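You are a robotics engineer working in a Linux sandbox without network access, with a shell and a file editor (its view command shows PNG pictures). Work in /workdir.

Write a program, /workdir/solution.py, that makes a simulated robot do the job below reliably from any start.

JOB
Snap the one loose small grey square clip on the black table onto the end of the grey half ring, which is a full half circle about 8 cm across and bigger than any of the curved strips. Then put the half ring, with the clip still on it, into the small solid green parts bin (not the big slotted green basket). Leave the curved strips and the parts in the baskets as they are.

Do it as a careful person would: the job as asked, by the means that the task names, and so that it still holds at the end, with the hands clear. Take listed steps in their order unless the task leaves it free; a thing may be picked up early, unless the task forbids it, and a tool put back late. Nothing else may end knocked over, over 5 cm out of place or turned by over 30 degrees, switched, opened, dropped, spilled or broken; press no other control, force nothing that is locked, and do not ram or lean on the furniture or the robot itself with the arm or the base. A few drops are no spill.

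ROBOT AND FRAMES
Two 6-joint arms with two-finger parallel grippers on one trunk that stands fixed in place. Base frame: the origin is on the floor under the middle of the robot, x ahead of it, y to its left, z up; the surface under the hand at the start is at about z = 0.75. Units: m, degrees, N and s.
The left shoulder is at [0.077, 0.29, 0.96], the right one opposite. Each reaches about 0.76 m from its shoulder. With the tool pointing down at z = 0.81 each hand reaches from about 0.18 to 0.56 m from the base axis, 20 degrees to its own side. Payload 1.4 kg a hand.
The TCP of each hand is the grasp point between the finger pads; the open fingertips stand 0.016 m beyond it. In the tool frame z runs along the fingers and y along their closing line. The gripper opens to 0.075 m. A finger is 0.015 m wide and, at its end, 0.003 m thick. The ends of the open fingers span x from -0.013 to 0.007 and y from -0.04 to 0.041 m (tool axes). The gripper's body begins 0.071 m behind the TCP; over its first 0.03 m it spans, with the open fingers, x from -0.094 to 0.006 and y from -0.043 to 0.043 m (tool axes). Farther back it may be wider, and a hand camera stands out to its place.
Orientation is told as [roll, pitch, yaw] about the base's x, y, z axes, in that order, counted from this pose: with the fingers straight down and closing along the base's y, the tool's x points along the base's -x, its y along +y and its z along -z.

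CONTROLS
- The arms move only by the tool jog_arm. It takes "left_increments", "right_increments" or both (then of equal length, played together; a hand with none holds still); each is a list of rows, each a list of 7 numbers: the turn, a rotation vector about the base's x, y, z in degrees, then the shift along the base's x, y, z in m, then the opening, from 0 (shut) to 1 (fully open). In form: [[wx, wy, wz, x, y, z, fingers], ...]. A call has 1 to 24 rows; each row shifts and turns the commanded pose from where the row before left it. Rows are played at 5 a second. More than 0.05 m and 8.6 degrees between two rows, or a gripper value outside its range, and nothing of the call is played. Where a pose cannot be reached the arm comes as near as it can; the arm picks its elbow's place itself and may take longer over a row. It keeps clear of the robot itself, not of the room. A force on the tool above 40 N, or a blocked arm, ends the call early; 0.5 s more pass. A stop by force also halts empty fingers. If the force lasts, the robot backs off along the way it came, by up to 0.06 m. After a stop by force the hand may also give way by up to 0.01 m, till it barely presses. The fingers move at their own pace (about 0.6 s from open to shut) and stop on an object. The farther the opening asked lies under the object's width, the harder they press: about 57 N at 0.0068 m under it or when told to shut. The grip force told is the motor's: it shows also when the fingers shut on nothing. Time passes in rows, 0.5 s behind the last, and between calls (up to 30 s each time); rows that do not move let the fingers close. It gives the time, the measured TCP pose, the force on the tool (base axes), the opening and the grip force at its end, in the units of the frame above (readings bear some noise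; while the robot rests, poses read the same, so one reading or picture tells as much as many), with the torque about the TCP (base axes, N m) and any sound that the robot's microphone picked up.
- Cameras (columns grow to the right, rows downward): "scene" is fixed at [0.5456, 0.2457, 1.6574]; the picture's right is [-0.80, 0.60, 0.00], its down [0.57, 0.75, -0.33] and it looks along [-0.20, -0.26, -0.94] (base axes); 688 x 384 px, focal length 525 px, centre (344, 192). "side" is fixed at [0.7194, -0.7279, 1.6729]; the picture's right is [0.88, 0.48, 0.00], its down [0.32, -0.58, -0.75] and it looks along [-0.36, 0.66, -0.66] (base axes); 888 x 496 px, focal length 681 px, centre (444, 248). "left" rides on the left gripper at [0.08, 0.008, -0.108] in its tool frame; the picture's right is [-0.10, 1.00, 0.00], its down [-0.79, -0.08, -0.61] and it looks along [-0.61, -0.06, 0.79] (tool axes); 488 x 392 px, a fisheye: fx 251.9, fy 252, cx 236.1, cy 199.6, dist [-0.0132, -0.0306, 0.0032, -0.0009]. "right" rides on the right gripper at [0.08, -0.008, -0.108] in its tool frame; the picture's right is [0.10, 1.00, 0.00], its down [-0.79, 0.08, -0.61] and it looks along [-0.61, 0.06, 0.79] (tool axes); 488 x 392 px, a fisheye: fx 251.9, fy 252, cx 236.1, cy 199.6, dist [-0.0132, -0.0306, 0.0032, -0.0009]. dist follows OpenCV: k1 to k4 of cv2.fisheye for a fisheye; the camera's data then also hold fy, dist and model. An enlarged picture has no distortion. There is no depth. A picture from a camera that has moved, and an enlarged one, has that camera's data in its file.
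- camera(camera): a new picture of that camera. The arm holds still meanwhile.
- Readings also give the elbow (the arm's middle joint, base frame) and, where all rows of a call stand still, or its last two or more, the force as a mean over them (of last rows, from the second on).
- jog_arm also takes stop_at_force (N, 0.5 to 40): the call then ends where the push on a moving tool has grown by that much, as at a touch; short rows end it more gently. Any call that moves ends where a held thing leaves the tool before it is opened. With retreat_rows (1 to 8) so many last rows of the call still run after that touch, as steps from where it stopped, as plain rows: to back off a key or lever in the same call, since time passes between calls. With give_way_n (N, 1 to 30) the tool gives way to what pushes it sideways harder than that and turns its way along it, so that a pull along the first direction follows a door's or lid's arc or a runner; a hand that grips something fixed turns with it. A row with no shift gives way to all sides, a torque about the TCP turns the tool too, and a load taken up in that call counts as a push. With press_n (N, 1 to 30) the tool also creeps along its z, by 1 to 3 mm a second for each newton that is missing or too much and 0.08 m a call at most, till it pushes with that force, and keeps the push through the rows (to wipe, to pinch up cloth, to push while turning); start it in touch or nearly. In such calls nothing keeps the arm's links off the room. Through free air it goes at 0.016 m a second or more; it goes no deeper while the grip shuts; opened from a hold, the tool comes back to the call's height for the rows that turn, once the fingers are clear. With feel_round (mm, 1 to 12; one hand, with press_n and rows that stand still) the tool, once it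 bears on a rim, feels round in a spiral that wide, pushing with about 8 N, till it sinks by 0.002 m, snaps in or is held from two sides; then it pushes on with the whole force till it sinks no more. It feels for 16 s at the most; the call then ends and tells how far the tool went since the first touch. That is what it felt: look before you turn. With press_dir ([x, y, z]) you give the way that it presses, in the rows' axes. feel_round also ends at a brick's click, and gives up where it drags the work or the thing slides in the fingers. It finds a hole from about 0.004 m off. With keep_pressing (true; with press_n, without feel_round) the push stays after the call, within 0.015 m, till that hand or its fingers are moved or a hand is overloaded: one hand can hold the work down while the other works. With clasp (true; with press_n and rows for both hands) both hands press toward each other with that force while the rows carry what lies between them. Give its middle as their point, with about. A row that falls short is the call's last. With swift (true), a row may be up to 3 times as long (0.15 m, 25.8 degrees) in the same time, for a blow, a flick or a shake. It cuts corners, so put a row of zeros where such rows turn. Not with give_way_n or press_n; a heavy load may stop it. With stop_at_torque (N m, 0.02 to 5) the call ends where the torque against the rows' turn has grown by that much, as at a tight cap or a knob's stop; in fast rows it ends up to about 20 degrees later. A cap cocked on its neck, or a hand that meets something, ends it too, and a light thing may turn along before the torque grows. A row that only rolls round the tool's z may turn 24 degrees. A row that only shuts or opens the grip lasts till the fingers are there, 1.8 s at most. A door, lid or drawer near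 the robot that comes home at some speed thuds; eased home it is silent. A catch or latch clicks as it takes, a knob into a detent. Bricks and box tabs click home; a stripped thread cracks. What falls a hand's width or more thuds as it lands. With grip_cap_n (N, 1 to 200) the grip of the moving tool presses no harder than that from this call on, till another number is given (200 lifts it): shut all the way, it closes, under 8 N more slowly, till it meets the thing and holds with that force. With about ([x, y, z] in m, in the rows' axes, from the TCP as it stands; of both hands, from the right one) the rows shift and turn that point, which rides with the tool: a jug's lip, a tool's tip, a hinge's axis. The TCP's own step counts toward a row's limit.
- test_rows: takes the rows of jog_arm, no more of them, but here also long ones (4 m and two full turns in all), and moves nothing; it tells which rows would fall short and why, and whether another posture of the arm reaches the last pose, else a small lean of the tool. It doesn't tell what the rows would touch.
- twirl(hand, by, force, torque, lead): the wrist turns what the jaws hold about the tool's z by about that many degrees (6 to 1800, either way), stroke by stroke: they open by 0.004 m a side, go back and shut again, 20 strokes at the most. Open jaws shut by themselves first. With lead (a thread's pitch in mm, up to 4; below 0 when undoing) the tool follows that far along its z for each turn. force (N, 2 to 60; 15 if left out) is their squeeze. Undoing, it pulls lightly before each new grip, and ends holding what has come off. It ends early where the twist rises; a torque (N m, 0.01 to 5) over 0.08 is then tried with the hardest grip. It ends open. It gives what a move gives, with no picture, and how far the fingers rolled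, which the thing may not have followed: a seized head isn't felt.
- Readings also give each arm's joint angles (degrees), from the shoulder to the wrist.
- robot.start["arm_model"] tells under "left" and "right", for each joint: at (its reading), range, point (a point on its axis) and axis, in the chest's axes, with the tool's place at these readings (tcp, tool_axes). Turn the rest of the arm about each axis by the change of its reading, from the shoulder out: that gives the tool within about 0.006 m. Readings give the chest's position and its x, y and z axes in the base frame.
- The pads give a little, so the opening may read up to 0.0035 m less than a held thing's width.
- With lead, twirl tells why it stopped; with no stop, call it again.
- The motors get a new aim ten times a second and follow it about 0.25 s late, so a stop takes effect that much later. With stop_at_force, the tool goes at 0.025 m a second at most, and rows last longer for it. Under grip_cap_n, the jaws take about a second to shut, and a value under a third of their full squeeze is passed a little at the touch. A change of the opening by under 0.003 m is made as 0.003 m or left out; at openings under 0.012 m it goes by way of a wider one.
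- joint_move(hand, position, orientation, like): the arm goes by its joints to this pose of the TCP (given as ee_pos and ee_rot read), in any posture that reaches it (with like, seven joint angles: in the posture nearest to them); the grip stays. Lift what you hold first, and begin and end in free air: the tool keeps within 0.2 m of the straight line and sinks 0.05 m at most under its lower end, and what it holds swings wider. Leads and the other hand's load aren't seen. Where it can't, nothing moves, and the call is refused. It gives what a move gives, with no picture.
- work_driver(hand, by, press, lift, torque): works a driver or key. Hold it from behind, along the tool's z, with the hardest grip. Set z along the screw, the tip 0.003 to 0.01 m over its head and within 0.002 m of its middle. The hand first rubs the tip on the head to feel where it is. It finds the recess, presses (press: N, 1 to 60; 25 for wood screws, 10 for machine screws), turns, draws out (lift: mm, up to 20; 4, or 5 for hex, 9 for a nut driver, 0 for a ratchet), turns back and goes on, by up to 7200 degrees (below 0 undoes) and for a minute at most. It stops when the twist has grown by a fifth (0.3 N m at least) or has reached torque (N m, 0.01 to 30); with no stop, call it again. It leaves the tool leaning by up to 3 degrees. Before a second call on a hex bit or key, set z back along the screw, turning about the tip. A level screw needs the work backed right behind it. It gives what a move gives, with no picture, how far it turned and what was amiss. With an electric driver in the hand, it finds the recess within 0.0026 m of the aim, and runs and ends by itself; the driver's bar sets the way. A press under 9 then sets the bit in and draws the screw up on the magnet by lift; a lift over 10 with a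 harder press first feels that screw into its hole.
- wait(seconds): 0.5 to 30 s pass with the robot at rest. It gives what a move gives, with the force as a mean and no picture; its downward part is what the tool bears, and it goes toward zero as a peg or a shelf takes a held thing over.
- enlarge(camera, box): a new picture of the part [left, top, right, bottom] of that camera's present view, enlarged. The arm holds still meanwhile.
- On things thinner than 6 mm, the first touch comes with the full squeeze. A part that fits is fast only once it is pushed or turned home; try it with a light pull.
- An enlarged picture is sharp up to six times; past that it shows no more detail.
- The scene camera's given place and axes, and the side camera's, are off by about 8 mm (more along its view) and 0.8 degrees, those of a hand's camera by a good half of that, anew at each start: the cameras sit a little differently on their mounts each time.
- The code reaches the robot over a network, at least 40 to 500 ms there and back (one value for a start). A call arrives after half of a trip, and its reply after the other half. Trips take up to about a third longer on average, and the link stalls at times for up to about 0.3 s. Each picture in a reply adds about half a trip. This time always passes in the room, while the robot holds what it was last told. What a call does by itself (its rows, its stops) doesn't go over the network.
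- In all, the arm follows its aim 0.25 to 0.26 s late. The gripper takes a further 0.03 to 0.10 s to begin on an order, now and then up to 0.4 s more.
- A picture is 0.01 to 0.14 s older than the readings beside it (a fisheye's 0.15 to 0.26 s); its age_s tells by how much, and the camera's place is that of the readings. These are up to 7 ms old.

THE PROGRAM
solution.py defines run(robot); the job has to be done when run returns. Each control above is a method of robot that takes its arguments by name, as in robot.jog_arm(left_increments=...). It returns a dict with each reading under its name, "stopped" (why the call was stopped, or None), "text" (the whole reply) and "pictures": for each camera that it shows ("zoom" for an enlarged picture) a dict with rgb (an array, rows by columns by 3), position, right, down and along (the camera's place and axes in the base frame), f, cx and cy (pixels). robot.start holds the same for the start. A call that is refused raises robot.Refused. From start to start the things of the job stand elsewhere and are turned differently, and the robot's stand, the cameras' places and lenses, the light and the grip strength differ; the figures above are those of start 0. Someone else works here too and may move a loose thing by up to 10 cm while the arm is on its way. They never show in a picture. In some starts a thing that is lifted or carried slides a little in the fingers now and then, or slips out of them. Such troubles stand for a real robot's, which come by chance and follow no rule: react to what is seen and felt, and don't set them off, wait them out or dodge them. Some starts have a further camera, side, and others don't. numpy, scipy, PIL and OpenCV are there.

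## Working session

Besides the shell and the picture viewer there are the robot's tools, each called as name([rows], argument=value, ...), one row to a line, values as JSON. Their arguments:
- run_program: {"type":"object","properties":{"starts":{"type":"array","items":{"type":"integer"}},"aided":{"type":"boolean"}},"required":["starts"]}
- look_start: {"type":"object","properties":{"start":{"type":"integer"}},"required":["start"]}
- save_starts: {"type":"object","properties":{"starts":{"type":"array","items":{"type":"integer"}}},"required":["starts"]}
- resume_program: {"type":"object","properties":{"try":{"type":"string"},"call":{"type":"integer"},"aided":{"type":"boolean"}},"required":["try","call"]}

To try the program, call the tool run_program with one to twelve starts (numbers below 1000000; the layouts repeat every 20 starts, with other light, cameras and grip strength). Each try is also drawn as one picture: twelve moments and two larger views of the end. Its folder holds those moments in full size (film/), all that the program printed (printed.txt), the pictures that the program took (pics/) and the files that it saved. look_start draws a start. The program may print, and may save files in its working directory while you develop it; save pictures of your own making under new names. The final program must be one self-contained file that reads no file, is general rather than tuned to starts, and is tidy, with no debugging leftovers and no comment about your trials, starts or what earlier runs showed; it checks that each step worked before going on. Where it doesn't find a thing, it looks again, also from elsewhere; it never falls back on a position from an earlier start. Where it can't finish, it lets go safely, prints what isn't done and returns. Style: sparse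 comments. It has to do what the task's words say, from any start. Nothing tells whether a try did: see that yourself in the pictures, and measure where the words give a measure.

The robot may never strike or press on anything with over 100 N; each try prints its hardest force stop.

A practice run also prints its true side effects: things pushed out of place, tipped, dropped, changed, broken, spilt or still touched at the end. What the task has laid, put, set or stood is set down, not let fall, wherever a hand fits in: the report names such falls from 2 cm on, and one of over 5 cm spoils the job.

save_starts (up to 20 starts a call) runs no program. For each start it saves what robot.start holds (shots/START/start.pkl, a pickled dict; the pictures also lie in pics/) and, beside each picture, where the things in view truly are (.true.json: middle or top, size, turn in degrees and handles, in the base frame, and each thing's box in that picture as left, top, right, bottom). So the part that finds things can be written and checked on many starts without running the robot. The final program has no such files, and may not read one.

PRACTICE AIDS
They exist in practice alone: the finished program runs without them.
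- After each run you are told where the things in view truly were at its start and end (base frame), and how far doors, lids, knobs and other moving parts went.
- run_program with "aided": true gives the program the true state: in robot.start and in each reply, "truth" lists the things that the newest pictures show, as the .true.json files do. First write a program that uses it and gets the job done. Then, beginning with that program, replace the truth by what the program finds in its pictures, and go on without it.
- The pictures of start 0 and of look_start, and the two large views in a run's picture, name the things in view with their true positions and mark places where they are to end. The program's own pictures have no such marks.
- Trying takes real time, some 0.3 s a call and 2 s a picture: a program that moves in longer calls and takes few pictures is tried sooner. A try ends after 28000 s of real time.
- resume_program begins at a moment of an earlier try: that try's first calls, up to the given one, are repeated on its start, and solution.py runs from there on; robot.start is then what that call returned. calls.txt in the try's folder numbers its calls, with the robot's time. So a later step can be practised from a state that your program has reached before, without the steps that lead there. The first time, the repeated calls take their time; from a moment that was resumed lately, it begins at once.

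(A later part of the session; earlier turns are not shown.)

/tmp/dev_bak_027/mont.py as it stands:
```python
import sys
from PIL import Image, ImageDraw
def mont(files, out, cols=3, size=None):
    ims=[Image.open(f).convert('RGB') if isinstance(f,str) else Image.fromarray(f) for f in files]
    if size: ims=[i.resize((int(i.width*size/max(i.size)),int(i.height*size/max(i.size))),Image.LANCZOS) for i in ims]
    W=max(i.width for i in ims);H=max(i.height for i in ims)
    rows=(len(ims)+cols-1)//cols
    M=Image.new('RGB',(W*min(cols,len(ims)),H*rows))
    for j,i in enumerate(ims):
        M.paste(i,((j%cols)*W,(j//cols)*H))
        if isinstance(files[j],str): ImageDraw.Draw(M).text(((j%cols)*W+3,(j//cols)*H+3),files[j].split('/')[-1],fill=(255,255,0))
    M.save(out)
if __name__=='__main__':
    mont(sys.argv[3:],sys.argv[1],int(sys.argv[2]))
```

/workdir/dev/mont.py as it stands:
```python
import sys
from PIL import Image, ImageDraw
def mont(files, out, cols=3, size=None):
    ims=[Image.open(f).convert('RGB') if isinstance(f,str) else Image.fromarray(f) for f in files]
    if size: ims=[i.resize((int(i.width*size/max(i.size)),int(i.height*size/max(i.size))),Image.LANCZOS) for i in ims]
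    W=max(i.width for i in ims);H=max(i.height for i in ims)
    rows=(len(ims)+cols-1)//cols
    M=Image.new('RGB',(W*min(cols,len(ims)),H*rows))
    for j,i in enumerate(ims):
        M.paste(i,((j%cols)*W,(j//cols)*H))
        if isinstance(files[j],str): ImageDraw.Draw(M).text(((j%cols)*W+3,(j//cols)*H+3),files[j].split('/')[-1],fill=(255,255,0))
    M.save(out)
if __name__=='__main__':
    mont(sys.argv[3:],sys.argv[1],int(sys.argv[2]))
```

run_program(starts=[2,3,4,5,6,7,8,9])

```text
start 2: the program ran to its end; ended at 399 s after 332 calls; force stops 0; side effects: none; picture: runs/047_start2/film.png
truly, at the start (base frame, m): half ring middle [0.452, 0.025, 0.754], turned -103.0 degrees; green spare bin middle [0.566, 0.245, 0.787], turned -112.0 degrees; grey clip middle [0.427, -0.12, 0.752], turned -90.0 degrees; counter key middle [0.479, -0.24, 0.808], slid to -0.0 (shut 0.0, open 0.006); tally counter middle [0.475, -0.24, 0.773], turned -90.0 degrees; reset knob middle [0.477, -0.269, 0.78], turned to -0.0 degrees (shut 0.0, open 360.0)
truly, at the end (base frame, m): half ring middle [0.225, -0.054, 0.754], turned 130.0 degrees; green spare bin middle [0.566, 0.245, 0.787], turned -112.0 degrees; counter key middle [0.479, -0.24, 0.808], slid to -0.0 (shut 0.0, open 0.006); reset knob middle [0.477, -0.269, 0.78], turned to -0.0 degrees (shut 0.0, open 360.0); tally counter middle [0.475, -0.24, 0.773], turned -90.0 degrees; grey clip middle [0.331, -0.007, 0.752], turned -75.0 degrees; parts scale tare button middle [0.464, -0.473, 0.769], slid to -0.0 (shut 0.0, open 0.002); parts scale middle [0.55, -0.418, 0.759], turned -90.0 degrees
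truly, parts that move: counter key slides from 0 (shut) to 6 (open) mm: -0 at the start, -0 to -0 on the way, -0 at the end; reset knob turns from 0 (shut) to 360 (open) degrees: -0 at the start, -0 to -0 on the way, -0 at the end; parts scale tare button slides from 0 (shut) to 2 (open) mm: -0 at the start, -0 to -0 on the way, -0 at the end
FAULT ('ring', 'line_up')
Trying again: the ring slipped out of the fingers.
Trying again: the ring is no longer where it was.
Trying again: the ring is no longer where it was.
Trying again: the ring is no longer where it was.
Trying again: the ring is no longer where it was.
Trying again: the ring is no longer where it was.
Trying again: the ring is no longer where it was.
Trying again: the ring is no longer where it was.
Trying again: the ring is no longer where it was.
Trying again: the ring is no longer where it was.
Trying again: the ring is no longer where it was.
Trying again: the ring is no longer where it was.
Trying again: the ring is no longer where it was.
Trying again: the ring is no longer where it was.
Trying again: the ring is no longer where it was.
Trying again: the ring is no longer where it was.
Trying again: the ring is no longer where it was.
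Giving up: the ring is no longer where it was.
Not done: the clip is not on the half ring, and the ring is not in the bin.

start 3: the program ran to its end; ended at 505 s after 346 calls; force stops 0; side effects: none; picture: runs/047_start3/film.png
truly, at the start (base frame, m): half ring middle [0.402, -0.025, 0.754], turned -103.0 degrees; green spare bin middle [0.512, 0.147, 0.787], turned -13.0 degrees; grey clip middle [0.377, -0.17, 0.752], turned -90.0 degrees; counter key middle [0.429, -0.29, 0.808], slid to -0.0 (shut 0.0, open 0.006); tally counter middle [0.425, -0.29, 0.773], turned -90.0 degrees; reset knob middle [0.427, -0.319, 0.78], turned to -0.0 degrees (shut 0.0, open 360.0); parts scale middle [0.5, -0.468, 0.759], turned -90.0 degrees
truly, at the end (base frame, m): half ring middle [0.524, 0.217, 0.759], turned 167.0 degrees; green spare bin middle [0.534, 0.23, 0.787], turned -14.0 degrees; counter key middle [0.429, -0.29, 0.808], slid to -0.0 (shut 0.0, open 0.006); tally counter middle [0.425, -0.29, 0.773], turned -90.0 degrees; reset knob middle [0.427, -0.319, 0.78], turned to -0.0 degrees (shut 0.0, open 360.0); grey clip middle [0.562, 0.219, 0.762], turned 176.0 degrees; parts scale tare button middle [0.414, -0.523, 0.769], slid to -0.0 (shut 0.0, open 0.002); parts scale middle [0.5, -0.468, 0.759], turned -90.0 degrees; small screwdriver middle [0.666, -0.235, 0.757], turned -140.0 degrees
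truly, parts that move: counter key slides from 0 (shut) to 6 (open) mm: -0 at the start, -0 to -0 on the way, -0 at the end; reset knob turns from 0 (shut) to 360 (open) degrees: -0 at the start, -0 to -0 on the way, -0 at the end; parts scale tare button slides from 0 (shut) to 2 (open) mm: -0 at the start, -0 to -0 on the way, -0 at the end
FAULT ('ring', 'join')
Trying again: the ring slipped out of the fingers.
Trying again: the bin is no longer where it was.
Done: the half ring lies in the bin with the clip on its end.

start 4: the program ran to its end; ended at 274 s after 199 calls; force stops 0; side effects: none; picture: runs/047_start4/film.png
truly, at the start (base frame, m): half ring middle [0.402, -0.025, 0.754], turned -103.0 degrees; green spare bin middle [0.544, 0.214, 0.787], turned 130.0 degrees; grey clip middle [0.377, -0.17, 0.752], turned -90.0 degrees; counter key middle [0.429, -0.29, 0.808], slid to -0.0 (shut 0.0, open 0.006); tally counter middle [0.425, -0.29, 0.773], turned -90.0 degrees; reset knob middle [0.427, -0.319, 0.78], turned to -0.0 degrees (shut 0.0, open 360.0)
truly, at the end (base frame, m): half ring middle [0.536, 0.215, 0.759], turned 59.0 degrees; green spare bin middle [0.544, 0.214, 0.787], turned 130.0 degrees; counter key middle [0.429, -0.29, 0.808], slid to -0.0 (shut 0.0, open 0.006); tally counter middle [0.425, -0.29, 0.773], turned -90.0 degrees; reset knob middle [0.427, -0.319, 0.78], turned to -0.0 degrees (shut 0.0, open 360.0); grey clip middle [0.564, 0.24, 0.762], turned 52.0 degrees; parts scale tare button middle [0.414, -0.523, 0.769], slid to -0.0 (shut 0.0, open 0.002); parts scale middle [0.5, -0.468, 0.759], turned -90.0 degrees; small screwdriver middle [0.666, -0.235, 0.757], turned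 -140.0 degrees
truly, parts that move: counter key slides from 0 (shut) to 6 (open) mm: -0 at the start, -0 to -0 on the way, -0 at the end; reset knob turns from 0 (shut) to 360 (open) degrees: -0 at the start, -0 to -0 on the way, -0 at the end; parts scale tare button slides from 0 (shut) to 2 (open) mm: -0 at the start, -0 to -0 on the way, -0 at the end
FAULT ('ring', 'deliver')
Trying again: the ring slipped out of the fingers.
Done: the half ring lies in the bin with the clip on its end.

start 5: the program ran to its end; ended at 277 s after 245 calls; force stops 0; side effects: none; picture: runs/047_start5/film.png
truly, at the start (base frame, m): half ring middle [0.402, -0.025, 0.754], turned -103.0 degrees; green spare bin middle [0.575, 0.211, 0.787], turned -93.0 degrees; grey clip middle [0.377, -0.17, 0.752], turned -90.0 degrees; counter key middle [0.429, -0.29, 0.808], slid to -0.0 (shut 0.0, open 0.006); tally counter middle [0.425, -0.29, 0.773], turned -90.0 degrees; reset knob middle [0.427, -0.319, 0.78], turned to -0.0 degrees (shut 0.0, open 360.0)
truly, at the end (base frame, m): half ring middle [0.587, 0.214, 0.759], turned -97.0 degrees; green spare bin middle [0.576, 0.209, 0.787], turned -93.0 degrees; counter key middle [0.429, -0.29, 0.808], slid to -0.0 (shut 0.0, open 0.006); tally counter middle [0.425, -0.29, 0.773], turned -90.0 degrees; reset knob middle [0.427, -0.319, 0.78], turned to -0.0 degrees (shut 0.0, open 360.0); grey clip middle [0.572, 0.18, 0.762], turned -99.0 degrees; parts scale tare button middle [0.414, -0.523, 0.769], slid to -0.0 (shut 0.0, open 0.002); parts scale middle [0.5, -0.468, 0.759], turned -90.0 degrees; small screwdriver middle [0.666, -0.235, 0.757], turned -140.0 degrees
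truly, parts that move: counter key slides from 0 (shut) to 6 (open) mm: -0 at the start, -0 to -0 on the way, -0 at the end; reset knob turns from 0 (shut) to 360 (open) degrees: -0 at the start, -0 to -0 on the way, -0 at the end; parts scale tare button slides from 0 (shut) to 2 (open) mm: -0 at the start, -0 to -0 on the way, -0 at the end
FAULT ('move ring', 'pick')
Trying again: the ring is no longer where it was.
Trying again: the ring cannot be made out in front of the clip.
Trying again: the ring cannot be made out in front of the clip.
Done: the half ring lies in the bin with the clip on its end.

start 6: the program ran to its end; ended at 184 s after 150 calls; force stops 0; side effects: none; picture: runs/047_start6/film.png
truly, at the start (base frame, m): half ring middle [0.402, -0.025, 0.754], turned -103.0 degrees; green spare bin middle [0.476, 0.268, 0.787], turned -62.0 degrees; parts scale tare button middle [0.414, -0.523, 0.769], slid to -0.0 (shut 0.0, open 0.002); counter key middle [0.429, -0.29, 0.808], slid to -0.0 (shut 0.0, open 0.006); reset knob middle [0.427, -0.319, 0.78], turned to -0.0 degrees (shut 0.0, open 360.0); tally counter middle [0.425, -0.29, 0.773], turned -90.0 degrees; parts scale middle [0.5, -0.468, 0.759], turned -90.0 degrees; grey clip middle [0.377, -0.17, 0.752], turned -90.0 degrees
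truly, at the end (base frame, m): half ring middle [0.464, 0.275, 0.759], turned 61.0 degrees; green spare bin middle [0.476, 0.268, 0.787], turned -62.0 degrees; counter key middle [0.429, -0.29, 0.808], slid to -0.0 (shut 0.0, open 0.006); tally counter middle [0.425, -0.29, 0.773], turned -90.0 degrees; reset knob middle [0.427, -0.319, 0.78], turned to -0.0 degrees (shut 0.0, open 360.0); grey clip middle [0.491, 0.302, 0.762], turned 57.0 degrees; parts scale tare button middle [0.414, -0.523, 0.769], slid to -0.0 (shut 0.0, open 0.002); parts scale middle [0.5, -0.468, 0.759], turned -90.0 degrees; small screwdriver middle [0.666, -0.235, 0.757], turned -140.0 degrees
truly, parts that move: parts scale tare button slides from 0 (shut) to 2 (open) mm: -0 at the start, -0 to -0 on the way, -0 at the end; counter key slides from 0 (shut) to 6 (open) mm: -0 at the start, -0 to -0 on the way, -0 at the end; reset knob turns from 0 (shut) to 360 (open) degrees: -0 at the start, -0 to -0 on the way, -0 at the end
FAULT ('move clip', 'pick')
Trying again: the clip is no longer where it was.
Done: the half ring lies in the bin with the clip on its end.

start 7: the program ran to its end; ended at 596 s after 479 calls; force stops 0; side effects: none; picture: runs/047_start7/film.png
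truly, at the start (base frame, m): half ring middle [0.452, -0.075, 0.754], turned -103.0 degrees; green spare bin middle [0.539, 0.219, 0.787], turned 53.0 degrees; grey clip middle [0.427, -0.22, 0.752], turned -90.0 degrees; counter key middle [0.479, -0.34, 0.808], slid to -0.0 (shut 0.0, open 0.006); tally counter middle [0.475, -0.34, 0.773], turned -90.0 degrees; reset knob middle [0.477, -0.369, 0.78], turned to -0.0 degrees (shut 0.0, open 360.0)
truly, at the end (base frame, m): half ring middle [0.53, 0.215, 0.759], turned 48.0 degrees; green spare bin middle [0.539, 0.219, 0.787], turned 53.0 degrees; counter key middle [0.479, -0.34, 0.808], slid to -0.0 (shut 0.0, open 0.006); tally counter middle [0.475, -0.34, 0.773], turned -90.0 degrees; reset knob middle [0.477, -0.369, 0.78], turned to -0.0 degrees (shut 0.0, open 360.0); grey clip middle [0.563, 0.235, 0.762], turned 66.0 degrees; parts scale tare button middle [0.464, -0.573, 0.769], slid to -0.0 (shut 0.0, open 0.002); parts scale middle [0.55, -0.518, 0.759], turned -90.0 degrees
truly, parts that move: counter key slides from 0 (shut) to 6 (open) mm: -0 at the start, -0 to -0 on the way, -0 at the end; reset knob turns from 0 (shut) to 360 (open) degrees: -0 at the start, -0 to -0 on the way, -0 at the end; parts scale tare button slides from 0 (shut) to 2 (open) mm: -0 at the start, -0 to -0 on the way, -0 at the end
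FAULT ('clip', 'enter')
Trying again: the fingers missed the clip.
Trying again: a part has slid too far in the fingers.
Trying again: the clip slipped out of the fingers.
Trying again: the ring's tip and the clip cannot be made out.
Done: the half ring lies in the bin with the clip on its end.

start 8: the program ran to its end; ended at 453 s after 335 calls; force stops 0; side effects: none; picture: runs/047_start8/film.png
truly, at the start (base frame, m): half ring middle [0.402, -0.025, 0.754], turned -103.0 degrees; green spare bin middle [0.502, 0.174, 0.787], turned 162.0 degrees; grey clip middle [0.377, -0.17, 0.752], turned -90.0 degrees; counter key middle [0.429, -0.29, 0.808], slid to -0.0 (shut 0.0, open 0.006); tally counter middle [0.425, -0.29, 0.773], turned -90.0 degrees; reset knob middle [0.427, -0.319, 0.78], turned to -0.0 degrees (shut 0.0, open 360.0)
truly, at the end (base frame, m): half ring middle [0.504, 0.194, 0.759], turned 48.0 degrees; green spare bin middle [0.502, 0.174, 0.787], turned 162.0 degrees; counter key middle [0.429, -0.29, 0.808], slid to -0.0 (shut 0.0, open 0.006); tally counter middle [0.425, -0.29, 0.773], turned -90.0 degrees; reset knob middle [0.427, -0.319, 0.78], turned to -0.0 degrees (shut 0.0, open 360.0); grey clip middle [0.488, 0.159, 0.762], turned 56.0 degrees; parts scale tare button middle [0.414, -0.523, 0.769], slid to -0.0 (shut 0.0, open 0.002); parts scale middle [0.5, -0.468, 0.759], turned -90.0 degrees; small screwdriver middle [0.666, -0.235, 0.757], turned -140.0 degrees
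truly, parts that move: counter key slides from 0 (shut) to 6 (open) mm: -0 at the start, -0 to -0 on the way, -0 at the end; reset knob turns from 0 (shut) to 360 (open) degrees: -0 at the start, -0 to -0 on the way, -0 at the end; parts scale tare button slides from 0 (shut) to 2 (open) mm: -0 at the start, -0 to -0 on the way, -0 at the end
FAULT ('ring', 'enter')
Trying again: the ring slipped out of the fingers.
Done: the half ring lies in the bin with the clip on its end.

start 9: the program ran to its end; ended at 181 s after 142 calls; force stops 0; side effects: none; picture: runs/047_start9/film.png
truly, at the start (base frame, m): half ring middle [0.402, -0.025, 0.754], turned -103.0 degrees; green spare bin middle [0.505, 0.25, 0.787], turned -34.0 degrees; grey clip middle [0.377, -0.17, 0.752], turned -90.0 degrees; counter key middle [0.429, -0.29, 0.808], slid to -0.0 (shut 0.0, open 0.006); tally counter middle [0.425, -0.29, 0.773], turned -90.0 degrees; reset knob middle [0.427, -0.319, 0.78], turned to -0.0 degrees (shut 0.0, open 360.0)
truly, at the end (base frame, m): half ring middle [0.504, 0.247, 0.759], turned 81.0 degrees; green spare bin middle [0.505, 0.25, 0.787], turned -34.0 degrees; counter key middle [0.429, -0.29, 0.808], slid to -0.0 (shut 0.0, open 0.006); tally counter middle [0.425, -0.29, 0.773], turned -90.0 degrees; reset knob middle [0.427, -0.319, 0.78], turned to -0.0 degrees (shut 0.0, open 360.0); grey clip middle [0.52, 0.281, 0.762], turned 78.0 degrees; parts scale tare button middle [0.414, -0.523, 0.769], slid to -0.0 (shut 0.0, open 0.002); parts scale middle [0.5, -0.468, 0.759], turned -90.0 degrees; small screwdriver middle [0.666, -0.235, 0.757], turned -140.0 degrees
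truly, parts that move: counter key slides from 0 (shut) to 6 (open) mm: -0 at the start, -0 to -0 on the way, -0 at the end; reset knob turns from 0 (shut) to 360 (open) degrees: -0 at the start, -0 to -0 on the way, -0 at the end; parts scale tare button slides from 0 (shut) to 2 (open) mm: -0 at the start, -0 to -0 on the way, -0 at the end
FAULT ('ring', 'over')
Trying again: the ring slipped out of the fingers.
Done: the half ring lies in the bin with the clip on its end.
```

```bash
cd /workdir/runs; echo == 2; sed -n '/injected/,$p' 047_start2/log.txt | cut -c1-170 | head -40; echo == 5;  sed -n '/meeting/,$p' 047_start5/log.txt | cut -c1-170 | head -60
```

```text
== 2
[86 110] TROUBLE injected: lose ring [0.26 0.03 0.84]
[87 110] held ring 0.217 [-11.48 -14.58 -17.54] mm [ 31.24 -15.96   9.11] deg opening 2.3
[87 110] CLEAR ['left'] 3 hands 25@2 (34..25) table 34 bin 168 [array([0.26, 0.03, 0.84])] [array([ 0.27, -0.01,  0.83])]
[89 115] held ring 0.177 [ -9.11  -8.96 -18.71] mm [ 29.51 -26.46   4.65] deg opening 0.0
[91 120] TROUBLE the ring slipped out of the fingers
[97 129] clip on -0.439
[97 129] search ring 1 0.846 [261.06 -55.52 757.3 ] mm [51.93 93.91 91.6 ] deg
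[97 129] posts 0 1.0
[99 134] held clip 0.746 [ 0.21 -0.01  0.36] mm [-0.05 -0.04 -0.  ] deg opening 13.3
[103 140] held clip 0.731 [-0.01  0.   -0.03] mm [-0.07  0.03 -0.03] deg opening 13.3
[112 150] touch 12.0 [ 8.6 11.5 14.7 16.2 19.5 21.  21.2 21.3]
[121 162] mouth 0.279
[121 162] search clip 3 0.78 [325.32  -6.22 754.96] mm [   0.44   -8.76 -163.31] deg
[121 162] posts 0 1.0
[127 173] sight ring 0.869 [6.2  1.21 3.68] mm [-2.74 -1.74 -0.1 ] deg
[132 178] sight ring 0.41 [-0.89 -1.45  1.79] mm [-1.1  -0.75 -0.44] deg
[132 178] TROUBLE the ring is no longer where it was
[136 181] clip on -0.372
[136 181] search ring 2 0.94 [266.19 -50.09 754.98] mm [51.39 89.91 92.02] deg
[136 181] posts 0 1.0
[139 186] sight ring 0.861 [ 3.2   1.21 -1.91] mm [0.01 0.08 0.45] deg
[142 189] sight ring 0.482 [ 0.48 -1.47  0.01] mm [-0.97 -0.43 -0.36] deg
[142 189] TROUBLE the ring is no longer where it was
[146 192] clip on -0.38
[146 192] search ring 2 0.925 [266.19 -50.   755.41] mm [51.26 89.79 92.05] deg
[146 192] posts 0 1.0
[150 198] sight ring 0.894 [ 3.62  1.5  -2.45] mm [0.11 0.19 0.38] deg
[155 203] sight ring 0.481 [ 0.11 -1.45  0.54] mm [-1.22 -0.51 -0.22] deg
[155 203] TROUBLE the ring is no longer where it was
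[159 206] clip on -0.384
[159 206] search ring 2 0.933 [265.91 -49.74 755.92] mm [51.43 89.8  92.13] deg
[159 206] posts 0 1.0
[163 212] sight ring 0.864 [ 2.24  1.18 -1.93] mm [0.16 0.06 0.26] deg
[168 217] sight ring 0.485 [-0.05 -2.02  0.26] mm [-0.97 -0.76 -0.58] deg
[168 217] TROUBLE the ring is no longer where it was
[172 220] clip on -0.359
[172 220] search ring 2 0.92 [266.1  -50.16 755.17] mm [51.33 89.75 92.05] deg
[172 220] posts 0 1.0
[176 226] sight ring 0.87 [ 3.57  1.42 -2.02] mm [0.03 0.26 0.39] deg
[179 229] sight ring 0.474 [-0.45 -1.86  0.5 ] mm [-1.02 -0.74 -0.54] deg
== 5
[86 110] meeting 0.08
[91 119] held ring 0.842 [-0.08  0.21 -0.14] mm [-0.64 -0.19  0.  ] deg opening 2.4
[91 119] CLEAR ['left'] 3 hands 26@2 (34..26) table 35 bin 146 [array([0.26, 0.04, 0.84])] [array([ 0.26, -0.01,  0.82])]
[96 124] held clip 0.694 [-0.21 -0.01 -0.37] mm [-0.35 -0.19  0.19] deg opening 13.2
[97 124] held ring 0.821 [ 0.01 -0.06 -0.04] mm [-0.1  -0.04  0.03] deg opening 2.4
[99 124] pair [0.71 0.92 0.11 0.83] X [30.84  0.16 -4.22] mm [-1.06 19.45  1.32] deg 
[104 130] held clip 0.657 [-0.02  0.   -0.03] mm [-0.18 -0.08  0.02] deg opening 13.2
[105 130] held ring 0.804 [-0.01  0.14 -0.01] mm [-0.08 -0.01 -0.1 ] deg opening 2.4
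[107 130] pair [0.7  0.83 0.1  0.81] X [34.02  4.62 -0.93] mm [ 1.42 19.63  1.08] deg 
[112 136] held clip 0.694 [ 0.02 -0.    0.02] mm [ 0.23  0.1  -0.03] deg opening 13.2
[113 136] held ring 0.809 [-0.02  0.02 -0.02] mm [-0.07 -0.04 -0.01] deg opening 2.4
[115 136] pair [0.72 0.94 0.25 0.69] X [ 40.38  -3.1  -14.68] mm [-3.2   1.05  1.69] deg 
[115 136] CLEAR ['left'] 7 hands 35@0 (35..76) table 44 bin 151 [array([ 0.25, -0.  ,  0.82])] [array([0.26, 0.04, 0.89])]
[117 142] TROUBLE the ring cannot be made out in front of the clip
[117 142] meeting 0.08
[123 151] held ring 0.809 [-0.02  0.04 -0.03] mm [-0.1  -0.04 -0.02] deg opening 2.4
[123 151] CLEAR ['left'] 3 hands 26@2 (33..26) table 36 bin 144 [array([0.26, 0.04, 0.83])] [array([ 0.27, -0.01,  0.82])]
[126 154] held clip 0.698 [-0. -0. -0.] mm [-0.23 -0.11  0.08] deg opening 13.2
[127 154] held ring 0.771 [ 0.    0.2  -0.02] mm [-0.14 -0.03 -0.12] deg opening 2.4
[129 154] pair [0.75 0.87 0.13 0.81] X [32.57  0.41 -5.23] mm [-0.67 16.12  0.71] deg 
[131 157] held clip 0.657 [-0.04  0.   -0.06] mm [-0.2  -0.01  0.05] deg opening 13.2
[132 157] held ring 0.771 [-0.04 -0.03 -0.02] mm [-0.03 -0.02 -0.01] deg opening 2.4
[134 157] pair [0.71 0.87 0.1  0.8 ] X [34.59  2.9   0.24] mm [ 0.84 20.14  0.92] deg 
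[138 162] held clip 0.692 [0.1  0.   0.14] mm [ 0.22 -0.06 -0.01] deg opening 13.2
[139 162] held ring 0.775 [-0.01  0.02 -0.02] mm [-0.05 -0.02 -0.  ] deg opening 2.4
[141 162] pair [0.75 0.9  0.24 0.8 ] X [ 39.47  -3.1  -12.84] mm [-1.91  6.47  1.03] deg 
[141 162] CLEAR ['left'] 7 hands 34@0 (34..76) table 46 bin 152 [array([ 0.26, -0.  ,  0.83])] [array([0.26, 0.04, 0.89])]
[143 169] TROUBLE the ring cannot be made out in front of the clip
[143 169] meeting 0.08
[150 179] held ring 0.798 [-0.01  0.22  0.  ] mm [-0.16 -0.01 -0.14] deg opening 2.2
[150 179] CLEAR ['left'] 3 hands 26@1 (33..26) table 36 bin 147 [array([0.26, 0.04, 0.84])] [array([ 0.27, -0.01,  0.83])]
[155 183] held clip 0.699 [-0.02 -0.   -0.02] mm [ 0.04  0.05 -0.05] deg opening 13.2
[156 183] held ring 0.769 [-0.02 -0.02 -0.06] mm [-0.11 -0.07  0.02] deg opening 2.2
[158 183] pair [0.72 0.93 0.25 0.71] X [31.42 -0.15 -3.8 ] mm [-3.39  0.42  2.27] deg 
[163 189] held clip 0.657 [-0.05  0.   -0.07] mm [-0.22 -0.02  0.01] deg opening 13.2
[164 189] held ring 0.766 [-0.01  0.05 -0.01] mm [-0.05 -0.02 -0.03] deg opening 2.2
[166 189] pair [0.72 0.69 0.22 0.8 ] X [32.12  5.61 -6.33] mm [ 0.82 11.99  0.43] deg 
[169 194] held clip 0.692 [ 0.07 -0.    0.09] mm [ 0.26  0.01 -0.01] deg opening 13.2
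[170 194] held ring 0.783 [-0.02  0.04 -0.02] mm [-0.06 -0.05 -0.02] deg opening 2.2
[172 194] pair [0.72 0.9  0.34 0.82] X [ 39.21  -3.02 -14.52] mm [-0.63 -4.29  1.19] deg SLID [3.99 0.45]
[177 199] pair [0.71 0.94 0.77 0.81] X [21.48 -1.84 -9.29] mm [-5.85  4.03  1.39] deg SLID [4.1  0.39]
[182 202] pair [0.71 0.88 0.77 0.78] X [13.82  1.42 -4.24] mm [ 0.25  1.53 -0.51] deg 
[185 205] pair [0.7  0.89 0.75 0.78] X [12.33  1.01 -6.38] mm [-0.15  1.62 -0.88] deg 
[188 208] pair [0.7  0.86 0.77 0.73] X [10.25 -1.71 -1.42] mm [-0.34  1.4  -0.73] deg 
[191 211] pair [0.7  0.87 0.77 0.78] X [ 9.44  0.18 -3.78] mm [-0.4   1.47 -0.83] deg 
[194 214] pair [0.69 0.87 0.78 0.78] X [ 9.46  0.21 -2.69] mm [-0.41  1.42 -0.87] deg 
[197 216] pair [0.7  0.88 0.77 0.75] X [10.4  -0.11 -1.83] mm [-0.4   1.33 -0.76] deg 
[200 219] pair [0.68 0.85 0.71 0.77] X [ 1.72 -0.04  0.28] mm [-0.85  0.99 -1.24] deg 
[200 219] attempt 1.724 -0.042 0.283 error [-1.4  -0.39 -0.48] aside -0.5
[203 221] pair [0.68 0.83 0.71 0.75] X [-0.86 -0.28  0.27] mm [-0.57  0.46 -1.04] deg 
[203 221] slide 5.724 0.0 push 5.139
[206 222] pair [0.66 0.82 0.63 0.77] X [-4.02 -0.05  0.17] mm [ 0.19 -0.1  -0.44] deg 
[206 222] slide 3.139 0.0 push 5.114
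[207 226] TEXT heard: snap
[207 226] press 16 True
[209 230] CLEAR ['right'] 7 hands 2@0 (2..56) table 61 bin 197 [array([ 0.34, -0.04,  0.83])] [array([ 0.34, -0.11,  0.88])]
[211 232] held ring 0.678 [-0.01  0.45 -0.  ] mm [-0.21 -0.01 -0.35] deg opening 2.2
[211 232] placing 12.236 [573.24 213.16 776.79] mm [  -2.58   -0.57 -119.22] deg
[211 232] CLEAR ['left'] 4 hands 34@2 (42..42) table 53 bin 131 [array([ 0.3 , -0.02,  0.83])] [array([ 0.3 , -0.02,  0.9 ])]
[216 240] held ring 0.797 [-0.05  0.04 -0.05] mm [-0.13 -0.08  0.06] deg opening 2.2
```

```bash
cd /workdir/runs; echo == 7; grep -vE "pair|mouth|CLEAR|posts|over|sight bin" 047_start7/log.txt | cut -c1-150 | head -120
```

```text
== 7
[3 3] calibrate left 0.795 [-1.22 -1.55  1.13] mm [0.   0.31 0.16] deg
[6 8] calibrate right 0.881 [-7.72  5.79  1.23] mm [-0.08  0.02 -0.18] deg
[11 14] search bin 2 0.785 [530.98 226.53 749.01] mm [ 1.6   1.8  56.35] deg
[18 25] search clip 2 0.891 [ 426.02 -208.29  754.47] mm [ -0.89  -7.35 179.06] deg
[23 33] clip on -0.383
[23 33] search ring 1 0.915 [413.48 -84.45 753.37] mm [-64.73 -72.09  68.07] deg
[27 45] sight ring 0.894 [ -8.15  -3.37 -10.45] mm [-0.59 -3.32  2.2 ] deg
[32 50] sight ring 0.785 [-0.24 -0.48 -1.53] mm [ 0.21 -0.3   0.11] deg
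[37 54] sight ring 0.803 [-0.43  0.5   1.02] mm [0.04 0.2  0.12] deg
[41 59] touch 12.878 [11.1 13.  13.2 13.3]
[42 59] sight ring 0.807 [-0.37  0.63  0.19] mm [ 0.29  0.58 -0.29] deg
[42 59] at [1.07 0.32 2.38] mm [ 0.54  0.96 -0.52] deg
[45 63] held ring 0.765 [ 0.02 -0.78  0.9 ] mm [-0.23 -0.89  0.5 ] deg opening 2.2
[52 76] sight clip 0.847 [1.74 5.96 1.02] mm [0.58 0.04 0.27] deg
[57 81] sight clip 0.875 [0.51 3.57 0.59] mm [-0.27 -0.35 -0.27] deg
[62 85] sight clip 0.816 [-0.38  0.43 -0.16] mm [-0.41  0.19  0.06] deg
[66 90] touch 11.895 [11.7 12.9 13.  13.3]
[67 90] sight clip 0.781 [-0.12  1.1  -0.98] mm [ 0.48  0.07 -0.1 ] deg
[67 90] at [-0.82  0.89  0.41] mm [ 0.17  0.18 -0.03] deg
[68 92] TROUBLE the fingers missed the clip
[73 97] search clip 3 0.874 [ 372.17 -200.66  753.29] mm [ -5.42 -12.96  90.65] deg
[77 106] sight clip 0.784 [-7.71 -0.32  6.11] mm [  -1.11   16.78 -178.6 ] deg
[83 118] sight clip 0.831 [-1.28 -2.59 -6.94] mm [-2.02  0.09 -0.26] deg
[87 121] sight clip 0.787 [ 2.35 -0.4  -0.34] mm [ 0.42 -0.11 -0.34] deg
[92 125] sight clip 0.77 [2.14 0.18 0.31] mm [-0.02 -0.26 -0.12] deg
[97 130] sight clip 0.771 [-0.95  0.25  0.25] mm [0.26 0.17 0.12] deg
[99 131] sight clip 0.754 [-0.26 -0.3  -0.07] mm [-0.07  0.02  0.02] deg
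[105 138] touch 11.39 [ 3.9  7.2  9.4 11.8 12.7 12.9]
[106 138] sight clip 0.797 [ 1.37  0.13 -1.02] mm [ 0.28  0.1  -0.05] deg
[111 143] touch 8.0 [1.7 3.3 3.7 3.9]
[112 143] sight clip 0.744 [ 0.49 -0.11  0.4 ] mm [-0.53 -0.08  0.06] deg
[112 143] at [ 0.29 -0.63  0.8 ] mm [-1.36 -0.31  0.  ] deg
[115 147] held clip 0.542 [-0.1   0.22  1.  ] mm [ 0.13 -0.03  0.13] deg opening 13.5
[115 147] meeting 0.08
[120 158] held ring 0.698 [-2.63  7.45 -4.58] mm [-10.55  -6.85  -3.96] deg opening 0.8
[123 162] held clip 0.675 [-0.19 -0.01 -0.33] mm [-0.14 -0.06  0.08] deg opening 13.5
[124 162] held ring 0.672 [-1.48  3.73  0.72] mm [-2.83 -2.16 -1.61] deg opening 0.3
[128 169] TROUBLE a part has slid too far in the fingers
[131 173] held ring 0.678 [-0.61  1.08  1.22] mm [ 0.46 -0.51  0.16] deg opening 0.3
[135 180] held ring 0.72 [ 0.48 -1.12 -1.2 ] mm [-0.51  0.46  0.25] deg opening 0.3
[143 189] touch 12.0 [10.2 13.2 15.7 18.5 20.4 20.9 20.9]
[149 196] clip on -0.27
[149 196] search ring 2 0.894 [341.68  54.66 756.89] mm [-70.84  66.81 -63.44] deg
[152 201] sight ring 0.893 [ 8.68 -2.5   0.4 ] mm [0.01 0.01 0.33] deg
[157 206] sight ring 0.815 [ 3.01 -0.58 -1.51] mm [ 0.28  0.36 -0.03] deg
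[161 209] sight ring 0.848 [-0.08  0.05 -0.12] mm [-0.03 -0.06  0.13] deg
[165 214] touch 11.809 [10.9 12.2 12.2 12.4]
[166 214] sight ring 0.855 [0.88 0.46 0.36] mm [ 0.13  0.49 -0.2 ] deg
[166 214] at [-0.2  -0.15  0.64] mm [ 0.29  0.41 -0.19] deg
[169 218] held ring 0.776 [ 0.42 -0.79  1.21] mm [-0.28 -0.04  0.61] deg opening 2.4
[169 218] meeting 0.08
[176 231] held ring 0.707 [-1.74  4.82 -3.02] mm [-7.22 -4.55 -2.46] deg opening 1.6
[179 234] held clip 0.677 [ 0.01  0.07 -0.04] mm [ 1.58 -0.48  0.29] deg opening 13.5
[180 234] held ring 0.624 [ 0.1  -0.21 -0.11] mm [ 0.22  0.08 -0.34] deg opening 1.6
[190 242] TROUBLE injected: lose clip [ 0.34 -0.04  0.83]
[192 248] held clip 0.202 [-0.95 -0.4  -6.85] mm [-4.22 32.09  1.26] deg opening 0.0
[194 253] TROUBLE the clip slipped out of the fingers
[202 264] search clip 1 0.885 [307.1  -34.37 755.54] mm [-145.83  -97.     -2.58] deg
[204 269] held ring 0.798 [-0.71  1.39 -0.78] mm [-1.39 -1.43 -0.98] deg opening 1.1
[208 275] held ring 0.76 [-0.71  1.46 -0.81] mm [-2.22 -1.57 -0.74] deg opening 0.8
[218 286] touch 12.0 [ 5.7  7.9 10.4 12.9 15.3 17.5 18.  18. ]
[227 298] clip on -0.292
[227 298] search ring 2 0.891 [343.56  97.23 756.32] mm [ -30.76  115.77 -106.46] deg
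[231 305] sight ring 0.916 [ 0.68 -3.69  9.85] mm [ 0.04  1.17 -0.09] deg
[236 310] sight ring 0.842 [-0.64 -1.3   1.29] mm [ 0.04 -0.13  0.19] deg
[241 314] sight ring 0.824 [ 0.65  0.   -0.29] mm [-0.07 -0.45  0.36] deg
[246 318] sight ring 0.815 [-0.31 -1.11 -0.47] mm [-0.11  0.01  0.05] deg
[249 320] sight ring 0.825 [-0.28  0.39 -0.03] mm [ 0.09  0.08 -0.13] deg
[257 329] touch 12.704 [ 0.3  2.6  5.   7.6 10.2 12.6 13.  13.1]
[258 329] sight ring 0.801 [1.19 1.71 0.03] mm [ 0.02  0.13 -0.29] deg
[262 333] touch 8.0 [0.5 1.1 1.1]
[263 333] sight ring 0.818 [-0.75 -0.44  0.48] mm [-0.08 -0.11  0.1 ] deg
[263 333] at [2.71 2.02 1.55] mm [ 0.67  0.05 -1.86] deg
[266 337] held ring 0.926 [ 1.18 -2.8   1.24] mm [-0.16  0.23  1.68] deg opening 2.4
[273 353] sight clip 0.74 [-1.15 15.49 -8.84] mm [-2.41 -2.1  -3.06] deg
[278 357] sight clip 0.817 [-1.16  0.72  1.  ] mm [ 0.47 -0.25 -0.34] deg
[282 360] sight clip 0.822 [-0.39 -0.12 -0.17] mm [ 0.12  0.12 -0.02] deg
[287 366] touch 11.053 [ 8.3  9.5 12.3 13.2 13.2]
[288 366] sight clip 0.768 [-1.2   0.08  0.8 ] mm [ 0.08 -0.09  0.09] deg
[288 366] at [ 0.98 -2.68 -1.27] mm [0.58 0.26 0.14] deg
[291 370] held clip 0.678 [ 0.91  0.15 -1.35] mm [0.04 0.05 0.2 ] deg opening 13.5
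[291 370] meeting 0.08
[297 384] held ring 0.904 [-0.1   0.48 -0.2 ] mm [-0.33 -0.36 -0.5 ] deg opening 2.2
[300 387] held clip 0.663 [-0.14  0.01  0.18] mm [0.63 0.42 0.2 ] deg opening 13.5
[301 387] held ring 0.905 [0.04 0.35 0.09] mm [-0.09  0.16 -0.2 ] deg opening 2.2
[308 392] held clip 0.352 [-1.51 -0.09  2.5 ] mm [ 0.55  0.44 -0.44] deg opening 13.5
[309 392] held ring 0.913 [ 0.15 -1.92 -0.43] mm [ 0.58 -0.56  0.52] deg opening 2.2
[314 402] TROUBLE the ring's tip and the clip cannot be made out
[314 402] meeting 0.08
[322 412] held ring 0.853 [-0.41  0.84 -0.89] mm [-2.38 -1.4  -0.57] deg opening 1.9
[325 415] held clip 0.645 [-1.17 -0.09  2.04] mm [-0.05  0.85 -0.38] deg opening 13.5
[326 415] held ring 0.875 [-0.19  1.49  0.21] mm [-0.69  0.21 -0.41] deg opening 1.9
[333 421] held clip 0.412 [-0.7  -0.09  1.12] mm [-0.35 -0.11 -0.19] deg opening 13.5
[334 421] held ring 0.856 [-0.37  1.35 -0.42] mm [-1.69 -0.8  -0.65] deg opening 1.9
[350 437] attempt -1.504 -0.004 2.565 error [ 0.58  0.17 -0.77] aside -0.5
[362 449] attempt 6.045 2.255 1.13 error [ 0.24  0.43 -0.56] aside -0.498
[366 452] held clip 0.417 [-45.98   1.54  42.18] mm [  2.12 -19.91   1.53] deg opening 13.5
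[367 452] held ring 0.854 [ 0.17 -1.09 -0.3 ] mm [ 0.41 -0.18  0.14] deg opening 1.9
[376 462] held clip 0.407 [-0.08  0.08 -0.06] mm [ 0.95  1.11 -0.29] deg opening 13.5
[377 462] held ring 0.77 [-0.63  1.49 -0.59] mm [-1.78 -1.2  -0.6 ] deg opening 1.6
[385 471] attempt 1.394 0.037 0.439 error [0.11 0.03 0.86] aside -0.798
[388 473] slide 5.394 0.0 push 3.033
[389 478] TEXT heard: snap
[389 478] press 16 True
[393 483] held ring 0.763 [-0.21  0.08 -0.38] mm [-0.45 -0.48 -0.05] deg opening 1.6
[395 490] held ring 0.763 [-0.01  0.03 -0.02] mm [-0.05 -0.03 -0.02] deg opening 1.6
[399 497] held ring 0.754 [-2.5   4.52 -2.41] mm [-4.36 -5.49 -2.55] deg opening 0.3
[411 510] touch 12.0 [ 1.8  4.3  6.3  9.3 11.9 14.  14.7 15.4 16.2 16.5]
[419 521] clip on 0.813
[419 521] search ring 2 0.751 [354.07  54.12 760.28] mm [-68.53  63.4  -58.97] deg
[422 526] search bin 3 0.75 [532.37 224.76 748.71] mm [ 1.5   1.53 56.27] deg
[426 534] sight ring 0.793 [ 8.47 -7.41 -2.32] mm [ 0.08 -0.08 -0.32] deg
[431 539] sight ring 0.759 [ 0.43 -0.35 -0.37] mm [ 0.11  0.21 -0.33] deg
[435 542] sight ring 0.782 [0.1  0.34 0.34] mm [-0.11 -0.08  0.06] deg
[439 547] touch 12.538 [11.2 13.7 13.9 14.1]
[440 547] sight ring 0.787 [ 1.5   0.31 -0.03] mm [0.32 0.38 0.19] deg
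[440 547] at [ 0.93 -1.29  0.8 ] mm [0.33 0.17 0.33] deg
[443 551] held ring 0.641 [ 1.48 -1.05  1.59] mm [-0.94  1.8   1.14] deg opening 2.4
[444 551] held ring 0.648 [0.05 0.12 0.03] mm [ 0.07  0.02 -0.25] deg opening 2.4
[444 551] placing 13.371 [536.55 203.95 781.4 ] mm [-5.32 -9.89 31.67] deg
```

```bash
cd /workdir/runs; python3 - <<'E'
import sys,glob; sys.path.insert(0,'/workdir/dev')
from mont import mont
g=lambda r,c,t='': sorted(glob.glob(f'{r}/f*_c{c:03d}_*{t}*.jpg'))[-1]
mont([g('047_start2',139),g('047_start2',142),g('047_start7',67),g('047_start7',308),g('047_start7',333),g('047_start7',366)],'/tmp/m.png',3,480)
mont([g('047_start5',99,'pair'),g('047_start5',115,'pair')],'/tmp/m2.png',1,1100)
E
```

```text
(no output)
```

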